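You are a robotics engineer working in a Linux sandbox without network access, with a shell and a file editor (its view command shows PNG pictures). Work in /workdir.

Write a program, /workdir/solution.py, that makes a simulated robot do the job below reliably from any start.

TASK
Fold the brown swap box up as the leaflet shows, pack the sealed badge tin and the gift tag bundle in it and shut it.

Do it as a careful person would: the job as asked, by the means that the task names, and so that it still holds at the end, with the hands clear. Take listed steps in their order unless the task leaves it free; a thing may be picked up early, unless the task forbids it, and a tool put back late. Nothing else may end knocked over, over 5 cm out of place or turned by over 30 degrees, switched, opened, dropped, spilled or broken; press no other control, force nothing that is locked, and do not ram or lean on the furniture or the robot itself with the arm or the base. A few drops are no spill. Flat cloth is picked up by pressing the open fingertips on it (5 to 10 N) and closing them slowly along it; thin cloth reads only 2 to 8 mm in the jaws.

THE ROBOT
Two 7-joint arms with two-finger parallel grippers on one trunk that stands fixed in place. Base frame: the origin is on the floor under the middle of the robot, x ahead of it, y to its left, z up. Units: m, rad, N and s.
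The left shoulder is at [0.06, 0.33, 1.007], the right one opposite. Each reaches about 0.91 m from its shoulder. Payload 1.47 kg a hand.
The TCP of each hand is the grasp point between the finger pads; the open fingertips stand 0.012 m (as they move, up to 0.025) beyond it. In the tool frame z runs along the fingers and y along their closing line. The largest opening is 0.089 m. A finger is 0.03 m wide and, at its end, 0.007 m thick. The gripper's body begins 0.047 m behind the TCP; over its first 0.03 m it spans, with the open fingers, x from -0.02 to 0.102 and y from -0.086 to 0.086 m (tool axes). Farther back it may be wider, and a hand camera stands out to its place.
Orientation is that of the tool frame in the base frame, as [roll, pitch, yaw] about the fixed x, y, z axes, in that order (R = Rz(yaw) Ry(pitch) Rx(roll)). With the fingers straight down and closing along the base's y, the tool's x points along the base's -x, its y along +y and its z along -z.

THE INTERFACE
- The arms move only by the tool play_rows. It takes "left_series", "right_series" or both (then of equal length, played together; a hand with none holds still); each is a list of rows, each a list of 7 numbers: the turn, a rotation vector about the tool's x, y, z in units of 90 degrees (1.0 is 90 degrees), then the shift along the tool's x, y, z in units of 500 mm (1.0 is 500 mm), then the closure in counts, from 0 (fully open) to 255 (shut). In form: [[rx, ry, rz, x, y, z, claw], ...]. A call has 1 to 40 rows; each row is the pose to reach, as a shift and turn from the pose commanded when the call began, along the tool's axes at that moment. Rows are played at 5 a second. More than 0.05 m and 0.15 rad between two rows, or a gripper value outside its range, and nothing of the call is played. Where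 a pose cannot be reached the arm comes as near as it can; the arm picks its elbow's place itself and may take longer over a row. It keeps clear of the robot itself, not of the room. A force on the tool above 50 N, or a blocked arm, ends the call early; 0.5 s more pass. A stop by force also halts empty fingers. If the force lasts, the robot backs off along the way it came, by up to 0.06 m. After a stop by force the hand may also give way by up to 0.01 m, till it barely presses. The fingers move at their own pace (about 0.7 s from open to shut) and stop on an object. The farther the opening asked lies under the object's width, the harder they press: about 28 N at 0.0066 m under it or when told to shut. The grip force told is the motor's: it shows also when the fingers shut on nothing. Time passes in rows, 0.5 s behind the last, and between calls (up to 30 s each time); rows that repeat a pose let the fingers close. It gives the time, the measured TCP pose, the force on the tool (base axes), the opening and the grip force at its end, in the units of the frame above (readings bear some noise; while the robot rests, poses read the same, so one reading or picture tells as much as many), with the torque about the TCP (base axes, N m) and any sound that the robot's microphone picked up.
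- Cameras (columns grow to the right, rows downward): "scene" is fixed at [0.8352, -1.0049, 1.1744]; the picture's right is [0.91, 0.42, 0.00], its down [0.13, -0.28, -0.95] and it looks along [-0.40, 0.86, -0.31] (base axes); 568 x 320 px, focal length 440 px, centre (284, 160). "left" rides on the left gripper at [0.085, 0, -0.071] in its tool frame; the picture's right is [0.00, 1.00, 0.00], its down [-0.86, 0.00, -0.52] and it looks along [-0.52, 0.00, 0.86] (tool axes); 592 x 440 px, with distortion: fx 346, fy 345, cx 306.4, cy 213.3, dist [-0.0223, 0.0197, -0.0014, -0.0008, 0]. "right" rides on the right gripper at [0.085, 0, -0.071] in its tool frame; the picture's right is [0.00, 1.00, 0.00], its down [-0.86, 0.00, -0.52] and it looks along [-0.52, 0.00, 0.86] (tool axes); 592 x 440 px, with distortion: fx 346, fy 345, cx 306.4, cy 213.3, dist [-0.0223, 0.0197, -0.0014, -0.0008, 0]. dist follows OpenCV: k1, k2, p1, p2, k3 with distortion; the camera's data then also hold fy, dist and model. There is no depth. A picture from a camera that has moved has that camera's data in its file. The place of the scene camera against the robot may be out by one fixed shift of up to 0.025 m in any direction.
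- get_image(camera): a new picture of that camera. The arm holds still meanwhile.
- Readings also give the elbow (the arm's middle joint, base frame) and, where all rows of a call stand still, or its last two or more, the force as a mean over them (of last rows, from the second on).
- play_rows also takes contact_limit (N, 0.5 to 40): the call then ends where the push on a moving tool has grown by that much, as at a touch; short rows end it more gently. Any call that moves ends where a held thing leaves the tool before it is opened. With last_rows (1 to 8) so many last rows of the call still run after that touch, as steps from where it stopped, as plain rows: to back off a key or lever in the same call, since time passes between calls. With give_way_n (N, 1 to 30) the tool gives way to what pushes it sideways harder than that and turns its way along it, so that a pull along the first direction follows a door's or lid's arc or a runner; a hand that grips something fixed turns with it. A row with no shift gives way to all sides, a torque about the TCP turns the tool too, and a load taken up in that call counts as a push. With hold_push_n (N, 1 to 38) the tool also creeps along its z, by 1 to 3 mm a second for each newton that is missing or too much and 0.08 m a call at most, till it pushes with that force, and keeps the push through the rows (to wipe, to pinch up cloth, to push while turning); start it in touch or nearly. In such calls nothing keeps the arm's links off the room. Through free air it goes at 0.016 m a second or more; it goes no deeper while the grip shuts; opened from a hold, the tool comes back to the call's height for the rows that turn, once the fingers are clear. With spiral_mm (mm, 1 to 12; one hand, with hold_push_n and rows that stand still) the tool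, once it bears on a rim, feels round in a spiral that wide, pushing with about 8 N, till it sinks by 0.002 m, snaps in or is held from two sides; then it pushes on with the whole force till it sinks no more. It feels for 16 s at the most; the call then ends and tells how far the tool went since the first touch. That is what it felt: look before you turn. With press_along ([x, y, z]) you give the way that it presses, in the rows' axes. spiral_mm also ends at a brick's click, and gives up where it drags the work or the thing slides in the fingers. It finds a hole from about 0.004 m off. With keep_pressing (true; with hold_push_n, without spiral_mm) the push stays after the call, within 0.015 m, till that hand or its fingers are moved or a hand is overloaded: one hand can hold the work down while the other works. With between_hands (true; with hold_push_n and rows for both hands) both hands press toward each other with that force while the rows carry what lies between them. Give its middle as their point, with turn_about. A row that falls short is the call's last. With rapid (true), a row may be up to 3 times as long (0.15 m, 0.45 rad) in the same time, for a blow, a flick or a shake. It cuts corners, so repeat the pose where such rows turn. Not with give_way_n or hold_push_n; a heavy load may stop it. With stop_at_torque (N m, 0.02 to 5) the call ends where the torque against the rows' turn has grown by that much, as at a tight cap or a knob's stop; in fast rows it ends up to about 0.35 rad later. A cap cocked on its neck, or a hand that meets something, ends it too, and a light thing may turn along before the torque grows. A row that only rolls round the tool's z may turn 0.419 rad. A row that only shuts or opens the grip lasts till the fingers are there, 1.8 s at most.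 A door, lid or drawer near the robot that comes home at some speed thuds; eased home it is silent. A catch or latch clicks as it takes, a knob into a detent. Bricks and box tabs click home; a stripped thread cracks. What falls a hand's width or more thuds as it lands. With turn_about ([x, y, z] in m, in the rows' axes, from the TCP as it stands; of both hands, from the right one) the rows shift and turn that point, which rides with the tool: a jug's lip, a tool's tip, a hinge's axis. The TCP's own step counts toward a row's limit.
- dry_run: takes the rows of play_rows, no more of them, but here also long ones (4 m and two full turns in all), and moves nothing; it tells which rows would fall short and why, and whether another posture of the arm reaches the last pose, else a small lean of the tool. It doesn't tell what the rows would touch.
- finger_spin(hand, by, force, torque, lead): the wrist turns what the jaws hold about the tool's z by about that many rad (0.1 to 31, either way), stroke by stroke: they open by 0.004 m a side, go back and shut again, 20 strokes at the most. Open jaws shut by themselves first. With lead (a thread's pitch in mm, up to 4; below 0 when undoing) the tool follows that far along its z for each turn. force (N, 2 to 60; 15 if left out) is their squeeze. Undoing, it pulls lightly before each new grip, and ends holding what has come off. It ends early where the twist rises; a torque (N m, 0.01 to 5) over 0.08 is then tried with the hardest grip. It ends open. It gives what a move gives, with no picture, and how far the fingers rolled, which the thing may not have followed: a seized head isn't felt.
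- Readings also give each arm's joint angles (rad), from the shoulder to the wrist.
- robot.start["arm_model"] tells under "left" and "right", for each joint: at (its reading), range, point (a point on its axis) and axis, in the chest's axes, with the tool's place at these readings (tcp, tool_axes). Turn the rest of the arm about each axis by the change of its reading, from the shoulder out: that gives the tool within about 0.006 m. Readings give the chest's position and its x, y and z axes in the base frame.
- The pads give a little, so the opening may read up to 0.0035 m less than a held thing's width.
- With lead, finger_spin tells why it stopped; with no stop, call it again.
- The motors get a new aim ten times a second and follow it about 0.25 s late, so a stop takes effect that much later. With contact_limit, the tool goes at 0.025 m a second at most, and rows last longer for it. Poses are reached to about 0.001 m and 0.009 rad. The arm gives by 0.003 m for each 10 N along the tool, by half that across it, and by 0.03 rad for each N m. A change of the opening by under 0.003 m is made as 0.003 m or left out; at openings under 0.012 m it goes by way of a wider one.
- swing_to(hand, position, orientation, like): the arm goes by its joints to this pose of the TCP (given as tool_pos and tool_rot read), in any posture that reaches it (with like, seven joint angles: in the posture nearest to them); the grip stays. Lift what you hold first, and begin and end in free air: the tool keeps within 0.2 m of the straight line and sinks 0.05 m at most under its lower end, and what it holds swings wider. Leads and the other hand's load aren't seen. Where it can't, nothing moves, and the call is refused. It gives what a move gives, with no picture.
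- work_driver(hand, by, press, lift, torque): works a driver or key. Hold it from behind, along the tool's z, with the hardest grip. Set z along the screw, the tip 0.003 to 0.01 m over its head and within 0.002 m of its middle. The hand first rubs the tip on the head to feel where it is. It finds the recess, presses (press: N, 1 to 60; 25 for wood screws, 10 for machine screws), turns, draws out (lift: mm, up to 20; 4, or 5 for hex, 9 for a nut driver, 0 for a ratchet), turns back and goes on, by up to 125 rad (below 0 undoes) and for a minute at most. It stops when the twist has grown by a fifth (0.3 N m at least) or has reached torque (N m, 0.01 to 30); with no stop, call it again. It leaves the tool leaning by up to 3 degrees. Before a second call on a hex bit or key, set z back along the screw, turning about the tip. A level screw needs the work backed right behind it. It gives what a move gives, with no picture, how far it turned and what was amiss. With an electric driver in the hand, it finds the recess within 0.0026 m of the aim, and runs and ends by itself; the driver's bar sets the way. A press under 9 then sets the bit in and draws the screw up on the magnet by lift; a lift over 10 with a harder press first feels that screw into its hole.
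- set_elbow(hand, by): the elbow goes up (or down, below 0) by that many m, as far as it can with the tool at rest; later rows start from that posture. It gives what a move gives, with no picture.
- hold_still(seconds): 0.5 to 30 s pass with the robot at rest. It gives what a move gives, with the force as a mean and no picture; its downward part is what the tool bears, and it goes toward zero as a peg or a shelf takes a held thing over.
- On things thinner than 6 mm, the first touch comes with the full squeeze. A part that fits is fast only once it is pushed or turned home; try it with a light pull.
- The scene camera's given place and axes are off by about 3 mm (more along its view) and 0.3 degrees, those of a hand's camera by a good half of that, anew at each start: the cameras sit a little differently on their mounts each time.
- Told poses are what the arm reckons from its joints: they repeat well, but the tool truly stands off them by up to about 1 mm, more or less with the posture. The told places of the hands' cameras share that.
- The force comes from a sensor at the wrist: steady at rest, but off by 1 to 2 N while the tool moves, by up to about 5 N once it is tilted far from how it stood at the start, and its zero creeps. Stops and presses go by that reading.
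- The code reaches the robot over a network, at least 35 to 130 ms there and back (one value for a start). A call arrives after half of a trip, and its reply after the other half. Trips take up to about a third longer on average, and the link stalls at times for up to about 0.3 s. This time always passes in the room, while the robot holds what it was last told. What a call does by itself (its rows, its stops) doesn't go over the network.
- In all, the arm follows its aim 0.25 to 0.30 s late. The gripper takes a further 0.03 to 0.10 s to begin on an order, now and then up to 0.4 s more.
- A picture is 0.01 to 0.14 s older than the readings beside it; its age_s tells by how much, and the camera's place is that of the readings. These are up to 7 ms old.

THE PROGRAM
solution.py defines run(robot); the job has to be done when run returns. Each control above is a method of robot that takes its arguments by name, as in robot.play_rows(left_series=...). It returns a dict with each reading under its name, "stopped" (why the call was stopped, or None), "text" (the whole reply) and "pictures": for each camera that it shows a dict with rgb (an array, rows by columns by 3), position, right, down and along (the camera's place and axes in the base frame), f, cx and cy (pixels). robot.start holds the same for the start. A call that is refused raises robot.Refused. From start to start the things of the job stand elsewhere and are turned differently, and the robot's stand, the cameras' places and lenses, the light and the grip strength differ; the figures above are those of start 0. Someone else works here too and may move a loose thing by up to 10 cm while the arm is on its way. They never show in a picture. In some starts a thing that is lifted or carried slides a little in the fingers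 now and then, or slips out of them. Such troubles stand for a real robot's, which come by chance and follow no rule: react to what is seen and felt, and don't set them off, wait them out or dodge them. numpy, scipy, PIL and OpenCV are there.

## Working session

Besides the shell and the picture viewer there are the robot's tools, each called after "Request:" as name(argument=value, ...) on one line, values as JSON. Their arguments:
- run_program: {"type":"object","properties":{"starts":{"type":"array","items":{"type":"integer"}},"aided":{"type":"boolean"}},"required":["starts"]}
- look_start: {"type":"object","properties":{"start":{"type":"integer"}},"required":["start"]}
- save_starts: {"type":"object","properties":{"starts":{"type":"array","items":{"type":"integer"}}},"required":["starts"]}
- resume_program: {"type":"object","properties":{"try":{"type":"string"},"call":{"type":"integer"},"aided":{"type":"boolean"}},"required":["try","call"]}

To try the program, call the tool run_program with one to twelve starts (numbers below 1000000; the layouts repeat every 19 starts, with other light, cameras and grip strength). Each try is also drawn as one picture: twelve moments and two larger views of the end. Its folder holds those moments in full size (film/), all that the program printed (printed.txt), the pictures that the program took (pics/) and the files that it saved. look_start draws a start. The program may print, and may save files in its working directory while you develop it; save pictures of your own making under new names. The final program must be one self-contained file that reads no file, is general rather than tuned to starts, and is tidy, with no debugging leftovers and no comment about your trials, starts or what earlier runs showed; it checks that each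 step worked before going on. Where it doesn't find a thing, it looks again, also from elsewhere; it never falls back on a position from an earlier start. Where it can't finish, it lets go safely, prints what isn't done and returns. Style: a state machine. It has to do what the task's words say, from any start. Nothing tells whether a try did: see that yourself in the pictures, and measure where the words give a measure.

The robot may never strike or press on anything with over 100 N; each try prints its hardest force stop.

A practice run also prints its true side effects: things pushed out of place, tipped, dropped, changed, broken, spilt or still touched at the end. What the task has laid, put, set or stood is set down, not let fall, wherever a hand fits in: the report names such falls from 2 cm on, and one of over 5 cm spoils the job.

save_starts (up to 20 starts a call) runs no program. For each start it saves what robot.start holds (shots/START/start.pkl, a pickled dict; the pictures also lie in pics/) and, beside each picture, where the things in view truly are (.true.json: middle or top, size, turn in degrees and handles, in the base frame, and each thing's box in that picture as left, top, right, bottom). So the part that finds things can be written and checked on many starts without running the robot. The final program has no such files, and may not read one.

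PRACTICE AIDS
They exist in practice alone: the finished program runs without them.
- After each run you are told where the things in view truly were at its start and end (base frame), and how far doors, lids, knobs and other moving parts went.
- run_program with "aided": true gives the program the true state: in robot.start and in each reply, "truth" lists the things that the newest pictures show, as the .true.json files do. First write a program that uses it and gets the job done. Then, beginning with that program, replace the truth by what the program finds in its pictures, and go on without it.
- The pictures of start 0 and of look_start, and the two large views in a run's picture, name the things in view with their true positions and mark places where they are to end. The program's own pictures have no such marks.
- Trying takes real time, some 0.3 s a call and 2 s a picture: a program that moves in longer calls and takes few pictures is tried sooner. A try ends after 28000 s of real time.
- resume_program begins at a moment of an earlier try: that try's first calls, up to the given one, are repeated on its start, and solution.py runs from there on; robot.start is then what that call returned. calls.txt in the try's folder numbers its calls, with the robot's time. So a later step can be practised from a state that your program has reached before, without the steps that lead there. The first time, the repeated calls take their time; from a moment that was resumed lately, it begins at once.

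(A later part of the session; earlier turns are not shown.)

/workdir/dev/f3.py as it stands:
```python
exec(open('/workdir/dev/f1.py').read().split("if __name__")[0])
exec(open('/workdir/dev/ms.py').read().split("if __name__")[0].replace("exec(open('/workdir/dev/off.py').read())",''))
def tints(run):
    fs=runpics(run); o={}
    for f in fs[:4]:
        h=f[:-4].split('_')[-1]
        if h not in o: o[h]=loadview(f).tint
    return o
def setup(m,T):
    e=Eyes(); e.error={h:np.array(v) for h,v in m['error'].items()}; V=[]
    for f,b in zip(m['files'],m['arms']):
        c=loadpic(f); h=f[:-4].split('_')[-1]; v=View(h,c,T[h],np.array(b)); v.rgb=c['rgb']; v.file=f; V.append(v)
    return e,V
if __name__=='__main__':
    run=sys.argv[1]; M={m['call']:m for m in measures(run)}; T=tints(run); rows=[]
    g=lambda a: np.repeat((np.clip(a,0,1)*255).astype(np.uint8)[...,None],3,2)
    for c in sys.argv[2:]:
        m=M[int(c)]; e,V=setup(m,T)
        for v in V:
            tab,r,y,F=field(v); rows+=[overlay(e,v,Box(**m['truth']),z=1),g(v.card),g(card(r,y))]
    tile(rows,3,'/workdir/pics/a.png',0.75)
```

```bash
cd /workdir/dev; cat src/p0_head.py src/p1_box.py src/p2_vision.py
```

```text
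"""Fold the swap box as its leaflet shows, pack the tin and the tags, and shut it.

Lengths on the box are in mm and angles in degrees; the base frame is in m. The box
frame has its origin under the middle of the box's floor, y toward the lid, z up.
"""
import contextlib
import copy
import enum
import itertools
import re
from collections import namedtuple
from functools import cached_property, partial

import cv2
import numpy as np
from scipy import linalg, ndimage, spatial
from scipy.spatial.transform import Rotation

HANDS = ("left", "right")
X, Y, Z = np.eye(3)
TABLE_Z = 0.735


class Trouble(Exception):
    """A step did not go as it should."""


class OutOfReach(Trouble):
    """An arm could not get to a pose."""


# ---------------------------------------------------------------- geometry

def sind(a):
    return np.sin(np.radians(a))


def cosd(a):
    return np.cos(np.radians(a))


def polar(a):
    return np.array([cosd(a), sind(a)])


def wrap(a):
    return (a + 180) % 360 - 180


def norm(v):
    return np.linalg.norm(v, axis=-1)


def dot(a, b):
    return (a * b).sum(-1)


def unit(v):
    v = np.asarray(v, float)
    return v / np.maximum(norm(v), 1e-9)[..., None]


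def across(v, axis):
    """The part of v at right angles to a unit axis."""
    return v - axis * dot(v, axis)[..., None]


def turn(axis, angle):
    """Rotation matrices about an axis, for one angle or many."""
    return Rotation.from_rotvec(np.multiply.outer(np.radians(angle), axis)).as_matrix()


def rotvec(R):
    return Rotation.from_matrix(R).as_rotvec()


# ---------------------------------------------------------------- the blank

Panel = namedtuple("Panel", "parent hinge outward outline")
THICK = 3.0


def _panels():
    """The flat blank. A name ending in - or + lies on that side of the box's x."""
    def both(*half):
        return np.array(list(half) + [(-x, y) for x, y in reversed(half)], float)

    panels = {
        "floor": Panel(None, 0, Z, both((76.5, -76.5), (76.5, 76.5))),
        "front": Panel("floor", 76.5, -Y, both((76.5, -76.5), (76.5, -119.6))),
        "rim": Panel("front", 119.6, -Y, both((74, -119.6), (74, -126.5))),
        "inner": Panel("rim", 126.5, -Y, both((73, -126.5), (70, -166.7), (60, -166.7),
                                              (58, -169.7), (26, -169.7), (24, -166.7))),
        "back": Panel("floor", 76.5, Y, both((76.5, 76.5), (76.5, 119.6))),
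        "lid": Panel("back", 119.6, Y, both((72, 119.6), (72, 262.6))),
        "flap": Panel("lid", 262.6, Y, both((66, 262.6), (55, 296.4))),
    }
    halves = {
        "side": ("floor", 76.5, X, [(76.5, -73.2), (119.6, -73.2), (119.6, 73.2), (76.5, 73.2)]),
        "front ear": ("side", 73.2, -Y, [(78.5, -73.2), (117, -73.2), (117, -110), (107.5, -128.5),
                                         (78.5, -128.5)]),
        "back ear": ("side", 73.2, Y, [(78.5, 73.2), (117, 73.2), (117, 102), (107, 122.3), (78.5, 122.3)]),
        "wing": ("lid", 72, X, [(72, 124), (82, 129), (93, 141), (106, 164), (106, 241), (72, 255)]),
    }
    for s in (-1, 1):
        for name, (parent, hinge, outward, outline) in halves.items():
            parent = parent if parent in panels else sided(parent, s)
            panels[sided(name, s)] = Panel(parent, hinge, outward * [s, 1, 1], np.array(outline) * [s, 1])
    return panels


def sided(name, s):
    return name + ("+" if s > 0 else "-")


def along_outline(outline, step):
    """Points spaced along a polygon, and the direction of its edge at each."""
    points, directions = [], []
    for a, b in zip(outline, np.roll(outline, -1, 0)):
        n = max(1, round(norm(b - a) / step))
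        points += [a + (b - a) * (i + 0.5) / n for i in range(n)]
        directions += [unit(b - a)] * n
    return np.array(points), np.array(directions)


def both_faces(points):
    return np.vstack([np.c_[points, np.full(len(points), z)] for z in (0, THICK)])


PANELS = _panels()
HINGES = [name for name in PANELS if name != "floor"]
CORNERS = {name: both_faces(p.outline) for name, p in PANELS.items()}
EDGE_POINTS = {name: both_faces(along_outline(p.outline, 5)[0]) for name, p in PANELS.items()}
FACE_POINTS = {name: np.c_[np.mgrid[tuple(map(slice, p.outline.min(0), p.outline.max(0), (6j, 6j)))].reshape(2, -1).T,
                           np.zeros(36)] for name, p in PANELS.items()}
EDGE_AHEAD = {name: both_faces(sum(along_outline(p.outline, 5))) for name, p in PANELS.items()}


class Box:
    """The box's place on the table and the angles of its creases."""

    def __init__(self, x=0.0, y=0.0, yaw=0.0, z=TABLE_Z, **angles):
        self.state = {"x": x, "y": y, "yaw": yaw, "z": z, **dict.fromkeys(HINGES, 0.0), **angles}

    def __getitem__(self, name):
        return self.state[name]

    def but(self, changes):
        return Box(**{**self.state, **changes})

    @property
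    def origin(self):
        return np.array([self["x"], self["y"], self["z"]])

    @property
    def axes(self):
        return turn(Z, self["yaw"])

    def to_base(self, points):
        return self.origin + np.asarray(points) @ self.axes.T / 1000

    def to_box(self, points):
        return (points - self.origin) @ self.axes * 1000

    def folded(self, flat):
        """Where points given on the flat panels now lie, by panel, in the box frame."""
        frames = {None: (np.eye(3), np.zeros(3))}
        for name, panel in PANELS.items():
            R, t = frames[panel.parent]
            if panel.parent:
                n, a = panel.outward, self[name]
                fold = (np.eye(3) + (cosd(a) - 1) * (np.outer(n, n) + np.outer(Z, Z))
                        + sind(a) * (np.outer(Z, n) - np.outer(n, Z)))
                pivot = n * panel.hinge + Z * THICK / 2
                R, t = R @ fold, t + R @ (pivot - fold @ pivot)
            frames[name] = R, t
        return [points @ frames[name][0].T + frames[name][1] for name, points in flat.items()]

    def cloud(self, flat=EDGE_POINTS):
        return self.to_base(np.vstack(self.folded(flat)))

    def surface(self):
        """Points spread over the card's edges and faces."""
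        return np.vstack([self.cloud()[::5], self.cloud(FACE_POINTS)])


# ---------------------------------------------------------------- pictures

class View:
    """One picture of a hand camera, straightened and sorted by colour.

    tint is how red and how yellow that camera has shown the table so far, or None; arm is the other arm, as balls.
    """

    def __init__(self, hand, picture, tint, arm):
        self.hand = hand
        self.eye = np.array(picture["position"], float)
        self.axes = np.column_stack([picture[k] for k in ("right", "down", "along")])
        self.focal = np.array([picture["f"], picture.get("fy", picture["f"])], float)
        self.centre = np.array([picture["cx"], picture["cy"]], float)
        K = np.array([[self.focal[0], 0, self.centre[0]], [0, self.focal[1], self.centre[1]], [0, 0, 1]])
        dist = np.array(picture.get("dist", [0] * 5), float)
        rgb = cv2.undistort(np.asarray(picture["rgb"], np.float32), K, dist)
        self.shape = rgb.shape[:2]
        self.log = np.log(cv2.GaussianBlur(rgb, (0, 0), 0.7) + 4)
        light, red, yellow = self.log[..., 1], -np.diff(self.log)[..., 0], -np.diff(self.log)[..., 1]
        (usual_red, usual_yellow), reach = (tint, 0.08) if tint else ((0.29, 0.19), 0.17)
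        white = (np.abs(red - usual_red) < reach) & (np.abs(yellow - usual_yellow) < reach) & (light > 3.6)
        if white.sum() < 800:
            raise Trouble("the picture shows no table")
        white &= light > np.percentile(light[white], 95) - 0.5
        self.tint = np.median(red[white]), np.median(yellow[white])
        light, red, yellow = (c - np.median(c[white]) for c in (light, red, yellow))
        self.light = light
        self.blue = (red < -0.3) & (yellow < -0.25) & (light > -2.2)
        self.blueness = np.where((yellow < -0.14) & (light > -2.2), -red - yellow, 0)
        self.golden = yellow > 0.25
        self.red = (red - yellow > 0.4) & (red > 0.45) & (light > -1.5)
        dark = (light < -0.75) & (yellow < 0.15) | (light < -1.7)
        self.hidden = grown(shrunk(dark, 1), 4) | grown(self.blue | self.red, 3) | self.behind(arm)
        rusty = np.clip((red - 0.3 * yellow - 0.145) / 0.06, 0, 1)
        yellow = yellow - self.lamplight(red, yellow)
        self.card = np.clip(yellow / 0.26, 0, 1) * (1 - rusty)
        self.rusty = (rusty > 0.5) & (yellow > 0.13) & ~self.red
        self.pale = (yellow < 0.12) & (np.abs(red) < 0.25) & (light > -0.75)

    def behind(self, chain):
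        """The pixels that a chain of balls covers."""
        chain = np.linspace(chain[:-1], chain[1:], 6).reshape(-1, 4)
        pixels, depth = self.project(chain[:, :3])
        mask = np.zeros(self.shape, np.uint8)
        for at, far, radius in zip(pixels, depth, chain[:, 3]):
            if far > 0.06:
                cv2.circle(mask, tuple(at.astype(int).tolist()), int((radius + 0.006) / far * self.focal[0]), 1, -1)
        return mask > 0

    def lamplight(self, red, yellow):
        """The yellow that a lamp adds to each pixel, as the bare table nearby shows it; shaded ones get none."""
        r, g, b = cv2.split(cv2.GaussianBlur(self.log, (0, 0), 1))
        slope = np.maximum(np.hypot(*np.gradient(g)), np.hypot(*np.gradient(r - b)))
        pale = (self.light > -0.6) & (yellow < 0.22) & (np.abs(red) < 0.2)
        even = pale & (slope < max(0.012, 3 * np.median(slope[pale]))) & ~self.hidden
        parts, _ = ndimage.label(shrunk(even, 4))
        bright = (self.light > -0.15) & (yellow < 0.05 + 0.6 * np.maximum(self.light, 0))
        size, white = (np.bincount(parts.ravel(), mask.ravel()) for mask in (parts > 0, bright))
        table = ((size > 400) & (white > size / 10))[parts].astype(np.float32)

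        def blurred(image):
            small = cv2.resize(image, None, fx=0.25, fy=0.25, interpolation=cv2.INTER_AREA)
            small = cv2.GaussianBlur(small, (0, 0), 3.5) + 0.03 * cv2.GaussianBlur(small, (0, 0), 14)
            return cv2.resize(small, self.shape[::-1])

        lit = np.clip((self.light + 0.6) / 0.3, 0, 1)
        return lit * np.maximum(blurred(table * yellow) / (blurred(table) + 0.002), 0)

    @cached_property
    def evidence(self):
        """1 where the picture shows card, -1 where it shows something else, 0 where it tells nothing."""
        return np.where(self.hidden, 0, np.clip((self.card - 0.27) / 0.2, -1, 1))

    @cached_property
    def coarse(self):
        return cv2.resize(self.evidence, None, fx=0.5, fy=0.5, interpolation=cv2.INTER_AREA)

    def patches(self, kind):
        """Masks that may show a thing. Glare pales the tin's blue; it is then known by the sun printed on it."""
        if kind == "tags":
            return [self.red]
        masks = [self.blue]
        for level in (0.18, 0.26, 0.36, 0.5):
            parts, _ = ndimage.label(ndimage.binary_fill_holes(self.blueness > level))
            masks.append(np.isin(parts, parts[self.golden]) & (parts > 0))
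        return masks

    def corrected(self, error):
        """The picture with its camera's place put right by three shifts (mm) and three turns (degrees)."""
        view = copy.copy(self)
        view.eye, view.axes = self.eye + self.axes @ error[:3] / 1000, self.axes @ turn(error[3:], 1.0)
        return view

    def project(self, points):
        """Pixels and depths of points."""
        local = (points - self.eye) @ self.axes
        depth = local[..., 2]
        return local[..., :2] / np.maximum(depth, 0.02)[..., None] * self.focal + self.centre, depth

    def on_plane(self, pixels, z):
        """The points at height z that these pixels show."""
        rays = np.c_[(pixels - self.centre) / self.focal, np.ones(len(pixels))] @ self.axes.T
        return self.eye + rays * (z - self.eye[2]) / np.minimum(rays[:, 2:], -1e-3)

    def sample(self, image, pixels, outside=0.0):
        order = 0 if image.dtype == bool else 1
        return ndimage.map_coordinates(image, [pixels[..., 1], pixels[..., 0]], order=order, cval=outside)


def disc(radius):
    return cv2.getStructuringElement(cv2.MORPH_ELLIPSE, (2 * radius + 1,) * 2)


def grown(mask, radius):
    return cv2.dilate(mask.astype(np.uint8), disc(radius)) > 0


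def shrunk(mask, radius):
    return cv2.erode(mask.astype(np.uint8), disc(radius)) > 0


def paint(shape, panels):
    """The silhouette of panels, each given by the pixels of its two faces' corners."""
    mask = np.zeros(shape, np.uint8)
    for corners in panels:
        low, high = np.split(np.round(np.clip(corners, -1e4, 1e4) * 16).astype(np.int32), 2)
        rims = np.stack([low, np.roll(low, 1, 0), np.roll(high, 1, 0), high], 1)
        for polygon in (low, high, *rims):
            cv2.fillPoly(mask, [polygon], 1, shift=4)
    return mask


Fit = namedtuple("Fit", "box match error doubt")


class Eyes:
    """Finds the box in pictures by fitting its silhouette, and learns how the cameras sit on their mounts."""

    BLUR_SHIFT = 0.2
    MOUNT_SLACK = (1.5, 1.5, 2, 0.17, 0.17, 0.17)
    POSTURE_SLACK = (1.2, 1.2, 1.2, 0.1, 0.1, 0.1)

    def __init__(self):
        self.error = {hand: np.zeros(6) for hand in HANDS}
        self.doubt = np.diag(np.square(self.MOUNT_SLACK * len(HANDS)))

    def mounted(self, view):
        return view.corrected(self.error[view.hand])

    def pixels(self, view, points):
        return self.mounted(view).project(points)[0]

    def seen(self, view, image, points, outside=0.0):
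        return view.sample(image, self.pixels(view, points), outside)

    def silhouette(self, view, box, scale=1.0):
        shape = tuple(round(n * scale) for n in view.shape)
        return paint(shape, [(self.pixels(view, box.to_base(c)) + 0.5) * scale - 0.5 for c in box.folded(CORNERS)])

    def search(self, views, box, reach, yaws):
        """The best place for the box, folded as it is, within reach of where it was thought to be."""
        cell, half = 0.004, 85
        n = round(reach / cell)
        steps = np.arange(-n - half, n + half + 1) * cell
        plane = box.origin + steps[None, :, None] * X + steps[:, None, None] * Y
        evidence = [self.seen(v, v.evidence, plane).astype(np.float32) for v in views]
        best = (-np.inf,)
        for yaw in yaws:
            score = 0
            panels = [box.but({"yaw": yaw}).to_base(c) for c in box.folded(CORNERS)]
            for view, image in zip(views, evidence):
                rays = [(c - view.eye) / np.maximum(view.eye[2] - c[:, 2:], 0.05) for c in panels]
                cast = [view.eye + r * (view.eye[2] - box["z"]) - box.origin for r in rays]
                shape = paint((2 * half + 1,) * 2, [c[:, :2] / cell + half for c in cast]) > 0
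                score = score + cv2.matchTemplate(image, (2 * shape - grown(shape, 3)).astype(np.float32), cv2.TM_CCORR)
            _, value, _, (i, j) = cv2.minMaxLoc(score)
            best = max(best, (value, box["x"] + (i - n) * cell, box["y"] + (j - n) * cell, yaw))
        return box.but(dict(zip(("x", "y", "yaw"), best[1:])))

    def cover(self, views, box):
        """How much more card than anything else the silhouette covers."""
        return sum((self.silhouette(view, box, 0.5) * view.coarse).sum() for view in views)

    def scan(self, views, box, name, angles):
        """The angle of one crease at which the silhouette covers the card best."""
        scores = [self.cover(views, box.but({name: a})) - 0.8 * abs(a - box[name]) for a in angles]
        return box.but({name: float(angles[np.argmax(scores)])})

    def agreement(self, view, box):
        """The share of the box's silhouette, near its outline, where the picture shows card."""
        shape = self.silhouette(view, box) > 0
        band = shrunk(shape, 6) & ~shrunk(shape, 40) & ~view.hidden
        return (view.card[band] > 0.3).mean() if band.sum() > 2000 else 1.0

    def edges(self, view, box, reach):
        """Silhouette points that show: their index, outward normal, and how far out the card's edge lies."""
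        at = self.pixels(view, box.cloud())
        normal = unit(self.pixels(view, box.cloud(EDGE_AHEAD)) - at)[:, ::-1] * [1, -1]
        fine = self.silhouette(view, box, 3) > 0
        index, at, normal = np.tile(np.arange(len(at)), 2), np.vstack([at, at]), np.vstack([normal, -normal])
        keep = np.ones(len(at), bool)
        for out, wanted in ((-1.5, True), (0.7, False), (2, False), (4, False)):
            keep &= view.sample(fine, (at + normal * out) * 3 + 1) == wanted
        for out in (-3, 0, 3):
            keep &= ~view.sample(view.hidden, at + normal * out, True)
        index, at, normal = index[keep], at[keep], normal[keep]
        steps = np.arange(-reach - 2, reach + 2.1, 0.5)
        line = at[:, None] + normal[:, None] * steps[:, None]
        profile = view.sample(view.card, line)
        drop = -ndimage.gaussian_filter1d(profile, 2.0, axis=1, order=1, mode="nearest") * 6
        drop[view.sample(view.hidden, line, True)] = 0
        peak = 3 + np.argmax((drop * (1 - 0.4 * np.abs(steps) / reach))[:, 3:-3], axis=1)
        a, b, c = (drop[np.arange(len(at)), peak + k] for k in (-1, 0, 1))
        offset = steps[peak] + np.clip(0.25 * (a - c) / np.minimum(a - 2 * b + c, -1e-6), -0.5, 0.5) - self.BLUR_SHIFT
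        return index, normal, np.where(b > 0.35, offset, np.nan)

    def fit(self, views, box, slack):
        """Refine the quantities named in slack, each expected within its slack of its value.

        The cameras' mounts and each picture's own place are refined along with them. match is the
        share of the box's outline that the pictures bear out.
        """
        scale = linalg.block_diag(np.diag(list(slack.values())), np.linalg.cholesky(self.doubt),
                                  np.diag(self.POSTURE_SLACK * len(views)))
        mounts = slice(len(slack), len(slack) + len(self.doubt))

        def unpack(value):
            change = scale @ value
            errors = dict(zip(HANDS, change[mounts].reshape(-1, 6)))
            placed = [v.corrected(errors[v.hand] + own) for v, own in zip(views, change[mounts.stop:].reshape(-1, 6))]
            return box.but({name: box[name] + by for name, by in zip(slack, change)}), placed, errors

        def outline(value, found):
            guess, placed, _ = unpack(value)
            cloud = guess.cloud()
            return np.concatenate([dot(self.pixels(v, cloud[i]), normal) for v, (i, normal, _) in zip(placed, found)])

        value, identity = np.zeros(len(scale)), np.eye(len(scale))
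        for reach in (16, 12, 8, 5, 3, 3):
            guess, placed, _ = unpack(value)
            found = [self.edges(v, guess, reach) for v in placed]
            miss = np.concatenate([f[2] for f in found])
            here = outline(value, found)
            J = np.column_stack([(outline(value + d / 100, found) - here) * 100 for d in identity])
            step = np.zeros(len(value))
            for _ in range(6):
                left = np.nan_to_num(miss - J @ step, nan=1e3)
                weight = 0.4 / (1 + (left / (reach / 3)) ** 2) ** 2
                H = J.T @ (J * weight[:, None]) + identity
                step = np.linalg.solve(H, J.T @ (weight * np.nan_to_num(miss)) - value)
            value = value + step
        guess, _, errors = unpack(value)
        return Fit(guess, np.clip(2 - np.abs(left) / 1.5, 0, 1).sum() / max(len(left), 60),
                   {hand: self.error[hand] + errors[hand] for hand in HANDS},
                   (scale @ np.linalg.solve(H, scale.T))[mounts, mounts])

    def learn(self, fit):
        """Keep what a good fit of several pictures tells about the cameras' mounts."""
        if fit.match > 0.88:
            self.error, self.doubt = fit.error, fit.doubt
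```

```bash
cd /workdir/dev; cat f13.py; ls ../runs/104_start120/ ../runs/104_start120/pics | head -120; sed -n 175,225p ../runs/104_start120/calls.txt | cut -c1-160
```

```text
exec(open('/workdir/dev/f3.py').read().rsplit("if __name__",1)[0])
class B(Bench):
    def __init__(s): s.eyes=Eyes()
old=Eyes.fit
def fit(s,*a):
    r=old(s,*a); print(' fit',round(r.match,3),round(s.cover(a[0],r.box)),{k:(round(a[1][k]),round(v)) for k,v in r.box.state.items() if k in HINGES and abs(v-m['truth'][k])>5}); return r
Eyes.fit=fit
rows=[]; g=lambda a: np.repeat((np.clip(a,0,1)*255).astype(np.uint8)[...,None],3,2)
for arg in sys.argv[1:]:
    run,c=arg.split('@'); m={m['call']:m for m in measures(run)}[int(c)]; e,V=setup(m,tints(run))
    j=B(); j.eyes=e; e.doubt=e.doubt/6; j.fixed=set(m['fixed']); j.box=Box(**m['prior']); print(arg,{k:round(v) for k,v in m['truth'].items() if k in HINGES and v>3})
    try: j.measure(V,{k:np.array(v) for k,v in m['creases'].items()},m['guesses'])
    except Trouble as t: print(t)
    for v in V: rows+=[overlay(e,v,j.box,z=1),g(v.card),g(v.evidence/2+.5)]
tile(rows,3,'/workdir/pics/a.png',0.8)
../runs/104_start120/:
calls.txt
film
film.png
job_104.pkl
job_136.pkl
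job_146.pkl
job_15.pkl
job_167.pkl
job_177.pkl
job_182.pkl
job_188.pkl
job_211.pkl
job_221.pkl
job_233.pkl
job_240.pkl
job_274.pkl
job_28.pkl
job_284.pkl
job_304.pkl
job_311.pkl
job_323.pkl
job_330.pkl
job_339.pkl
job_346.pkl
job_366.pkl
job_373.pkl
job_38.pkl
job_382.pkl
job_390.pkl
job_411.pkl
job_419.pkl
job_429.pkl
job_436.pkl
job_446.pkl
job_453.pkl
job_473.pkl
job_480.pkl
job_51.pkl
job_61.pkl
job_94.pkl
log.txt
measures.jsonl
pics
printed.txt
room.pkl
solution.py
trace.txt

../runs/104_start120/pics:
000_left.json
000_left.png
000_right.json
000_right.png
000_scene.json
000_scene.png
002_left.json
002_left.png
005_right.json
005_right.png
009_left.json
009_left.png
012_left.json
012_left.png
017_right.json
017_right.png
020_right.json
020_right.png
047_left.json
047_left.png
051_right.json
051_right.png
076_left.json
076_left.png
080_right.json
080_right.png
086_left.json
086_left.png
092_right.json
092_right.png
111_right.json
111_right.png
127_left.json
127_left.png
131_right.json
131_right.png
134_right.json
134_right.png
140_left.json
140_left.png
159_left.json
159_left.png
174_left.json
174_left.png
178_right.json
178_right.png
181_right.json
181_right.png
187_left.json
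187_left.png
209_left.json
209_left.png
212_right.json
212_right.png
218_left.json
218_left.png
221_left.json
221_left.png
224_right.json
224_right.png
230_left.json
230_left.png
235_right.json
235_right.png
257_left.json
257_left.png
260_right.json
260_right.png
266_left.json
266_left.png
175 384.8 s swing_to
176 388.6 s swing_to
177 388.8 s get_image
178 395.0 s swing_to
179 397.7 s swing_to
180 399.7 s swing_to
181 401.1 s play_rows
182 401.2 s get_image
183 404.4 s swing_to
184 405.9 s play_rows
185 406.0 s get_image
186 410.0 s swing_to
187 413.7 s swing_to
188 413.8 s get_image
189 421.0 s swing_to
190 423.6 s swing_to
191 425.6 s swing_to
192 427.0 s play_rows
193 427.1 s get_image
194 428.8 s play_rows
195 430.5 s play_rows
196 433.1 s play_rows
197 437.2 s swing_to
198 437.3 s get_image
199 439.9 s swing_to
200 441.4 s play_rows
201 443.4 s play_rows
202 444.6 s play_rows
203 451.8 s play_rows
204 452.9 s play_rows
205 454.3 s play_rows
206 456.7 s swing_to
207 458.0 s play_rows
208 459.1 s play_rows
209 466.3 s play_rows
210 467.4 s play_rows
211 468.6 s play_rows
212 469.9 s play_rows
213 473.7 s swing_to
214 475.9 s play_rows
215 477.3 s play_rows
216 480.2 s swing_to
217 481.7 s play_rows
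218 481.8 s get_image
219 485.8 s swing_to
220 489.6 s swing_to
221 489.7 s get_image
222 502.2 s swing_to
223 506.9 s swing_to
224 509.2 s swing_to
225 510.4 s play_rows
```

```bash
cd /workdir/dev; python3 f13.py 104_start120@177 104_start120@221
```

```text
104_start120@177 {'side-': 65, 'front ear-': 82, 'side+': 61, 'front ear+': 83}
 fit 0.901 29300 {'side+': (73, 79)}
 fit 0.881 29348 {'side+': (72, 87), 'front ear+': (0, 4)}
 fit 0.901 29300 {'side+': (73, 79)}
104_start120@221 {'side-': 65, 'front ear-': 81, 'back ear-': 77, 'side+': 59, 'front ear+': 83}
 fit 0.866 27357 {'side+': (82, 83), 'back ear+': (80, 80)}
 fit 0.789 27126 {'back ear-': (20, 20), 'side+': (80, 78), 'back ear+': (0, -9)}
 fit 0.866 27357 {'side+': (82, 83), 'back ear+': (80, 80)}
```

View /workdir/pics/a.png

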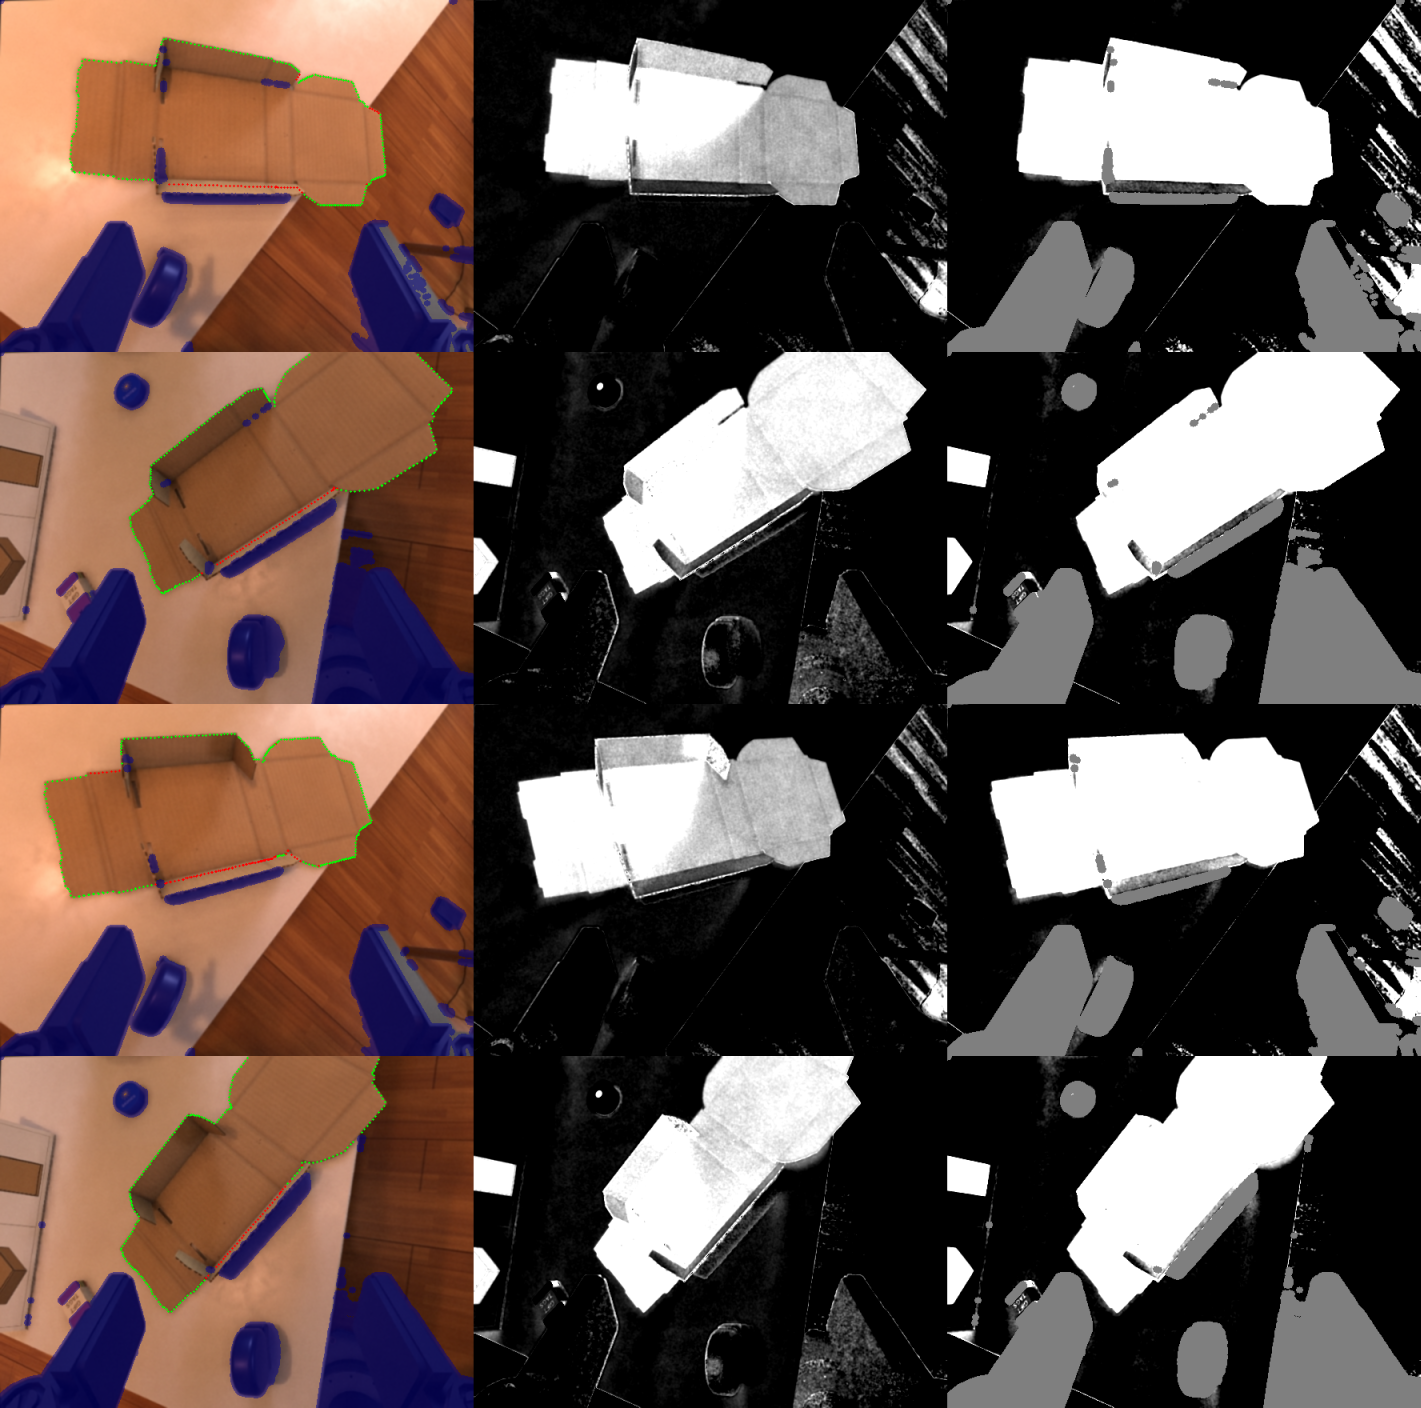

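```bash
cd /workdir/dev; cat f3.py; echo ------; cat f8.py; echo -----; cat f9.py; echo ----; cat f10.py; echo ----; cat f11.py; echo ---; cat f12.py
```

```text
exec(open('/workdir/dev/f1.py').read().split("if __name__")[0])
exec(open('/workdir/dev/ms.py').read().split("if __name__")[0].replace("exec(open('/workdir/dev/off.py').read())",''))
def tints(run):
    fs=runpics(run); o={}
    for f in fs[:4]:
        h=f[:-4].split('_')[-1]
        if h not in o: o[h]=loadview(f).tint
    return o
def setup(m,T):
    e=Eyes(); e.error={h:np.array(v) for h,v in m['error'].items()}; V=[]
    for f,b in zip(m['files'],m['arms']):
        c=loadpic(f); h=f[:-4].split('_')[-1]; v=View(h,c,T[h],np.array(b)); v.rgb=c['rgb']; v.file=f; V.append(v)
    return e,V
if __name__=='__main__':
    run=sys.argv[1]; M={m['call']:m for m in measures(run)}; T=tints(run); rows=[]
    g=lambda a: np.repeat((np.clip(a,0,1)*255).astype(np.uint8)[...,None],3,2)
    for c in sys.argv[2:]:
        m=M[int(c)]; e,V=setup(m,T)
        for v in V:
            tab,r,y,F=field(v); rows+=[overlay(e,v,Box(**m['truth']),z=1),g(v.card),g(card(r,y))]
    tile(rows,3,'/workdir/pics/a.png',0.75)
------
# f8.py SRCDIR OUT [part/of] : replay the recorded measurements
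exec(open('/workdir/dev/f3.py').read().rsplit("if __name__",1)[0])
O=type(sys)('O'); exec(''.join(open(f).read() for f in sorted(glob.glob(f'/workdir/dev/{sys.argv[1]}/p*.py'))),O.__dict__)
a,b=map(int,(sys.argv[3] if len(sys.argv)>3 else '0/1').split('/'))
class B(O.Bench):
    def __init__(s): s.eyes=O.Eyes()
old=O.Eyes.fit; fits=[]
def fit(s,*a): r=old(s,*a); fits.append(r); return r
O.Eyes.fit=fit
R={}
for run in [d.split('/')[-1] for p in ('100','095','098') for d in sorted(glob.glob(f'/workdir/runs/{p}_*'))][a::b]:
    M=measures(run); T=tints(run)
    for m in M:
        if not m['truth']: continue
        V=[]
        for f,arm in zip(m['files'],m['arms']):
            h=f[:-4].split('_')[-1]; v=O.View(h,loadpic(f),T[h],np.array(arm)); V.append(v)
        j=B(); j.eyes.error={h:np.array(v) for h,v in m['error'].items()}; j.eyes.doubt=j.eyes.doubt/6; j.fixed=set(m['fixed']); j.box=O.Box(**m['prior']); fits.clear()
        try: j.measure(V,{k:np.array(v) for k,v in m['creases'].items()},m['guesses']); match=[f.match for f in fits if f.box is j.box][0]
        except O.Trouble: match=-max(f.match for f in fits)
        R[run,m['call']]=(match,j.box.state,m['truth'],list(m['creases']),[j.eyes.agreement(v,O.Box(**m['truth'])) for v in V])
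    pickle.dump(R,open(sys.argv[2],'wb'))
-----
exec(open('/workdir/dev/off.py').read())
for name in sys.argv[1:]:
    R={}
    for f in glob.glob(name+'*.pkl'): R.update(pickle.load(open(f,'rb')))
    rows=[];bad=[]
    for k,(match,got,tr,cr,ag) in sorted(R.items()):
        t=Box(**tr); e=norm(t.to_box(Box(**got).origin)[:2]); y=abs(wrap(got['yaw']-tr['yaw'])); A={n:got[n]-tr[n] for n in HINGES}
        rows.append((match,e,y,np.mean(np.abs(list(A.values()))),min(ag)))
        w={n:round(a) for n,a in A.items() if abs(a)>(12 if n in cr else 20)}
        if match<0 or w or e>4: bad.append(f'{k[0][:3]}/{k[0][9:]}@{k[1]} m{match:.2f} e{e:.1f} {w or ""}')
    A=np.array(rows); print('==',name,len(A))
    print(' match',np.round(np.percentile(abs(A[:,0]),[0,1,5,50]),3),'pos',np.round(np.percentile(A[:,1],[50,90,99,100]),2),'yaw',np.round(np.percentile(A[:,2],[50,90,99,100]),2),'ang',np.round(np.percentile(A[:,3],[50,90,99]),2),'agree',np.round(np.percentile(A[:,4],[0,1,5]),2))
    print(' ',len(bad),'; '.join(bad).replace("'",''))
----
exec(open('/workdir/dev/f3.py').read().rsplit("if __name__",1)[0])
O=type(sys)('O'); exec(''.join(open(f).read() for f in sorted(glob.glob('/workdir/dev/src_099/p*.py'))),O.__dict__)
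R=[]
for run in [d.split('/')[-1] for p in ('099','097','096') for d in sorted(glob.glob(f'/workdir/runs/{p}_*'))][int(sys.argv[1])::2]:
    T=tints(run)
    for f in runpics(run):
        h=f[:-4].split('_')[-1]; c=loadpic(f)
        try: v=View(h,c,T[h]); o=O.View(h,c,T[h])
        except Trouble: print('no table',f); continue
        R.append((f,T[h],((o.evidence>0.5)&(v.evidence<-0.5)).mean(),((o.evidence<-0.5)&(v.evidence>0.5)).mean()))
pickle.dump(R,open(f'f10_{sys.argv[1]}.pkl','wb'))
----
exec(open('/workdir/dev/f3.py').read().rsplit("if __name__",1)[0])
O=type(sys)('O'); exec(''.join(open(f).read() for f in sorted(glob.glob('/workdir/dev/src_099/p*.py'))),O.__dict__)
R=pickle.load(open('f10_0.pkl','rb'))+pickle.load(open('f10_1.pkl','rb')); print(len(R)); ims=[]
g=lambda a: np.repeat((np.clip(a/2+.5,0,1)*255).astype(np.uint8)[...,None],3,2)
for k,n in ((2,7),(3,3)):
    seen=set()
    for r in sorted(R,key=lambda r:-r[k]):
        run=r[0].split('/')[3]
        if run in seen: continue
        seen.add(run); print(r[0][14:],round(r[2],3),round(r[3],3)); h=r[0][:-4].split('_')[-1]; c=loadpic(r[0])
        ims+=[c['rgb'],g(O.View(h,c,r[1]).evidence),g(View(h,c,r[1]).evidence)]
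        if len(seen)>=n: break
tile(ims,6,'/workdir/pics/a.png',0.45)
---
exec(open('/workdir/dev/f1.py').read().split("if __name__")[0])
import os
rows=[]
for s in list(range(200,260))+[120,78,117]:
    d=f'/workdir/shots/{s}/pics/' if s>=200 else glob.glob(f'/workdir/runs/09[79]_start{s}/pics/')[0]
    o=[]
    for h in HANDS:
        try: v=loadview(d+f'000_{h}.png')
        except Trouble: o.append([np.nan]*6); continue
        tab,r,y,F=field(v)
        if tab.sum()<3000: o.append([np.nan]*6); continue
        rgb=v.rgb.astype(np.float32); noise=np.std((rgb-cv2.GaussianBlur(rgb,(0,0),2))[tab][:,1])/rgb[tab][:,1].mean()
        o.append([np.percentile(F[1][tab],97)-np.percentile(F[1][tab],3),np.median(rgb[tab][:,1]),*v.tint,noise*100,(rgb[tab][:,0]>253).mean()])
    rows.append((s,np.array(o)))
for k,n in enumerate(('pool','level','red','yellow','noise','clipped')):
    R=sorted(((np.nanmax(o[:,k]),s) for s,o in rows if np.isfinite(o[:,k]).any()),reverse=True); L=sorted(((np.nanmin(o[:,k]),s) for s,o in rows if np.isfinite(o[:,k]).any()))
    print(n,'HI',' '.join(f'{s}({s%19}):{v:.2f}' for v,s in R[:7]),'| med %.2f | LO'%R[len(R)//2][0],' '.join(f'{s}({s%19}):{v:.2f}' for v,s in L[:4]))
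```

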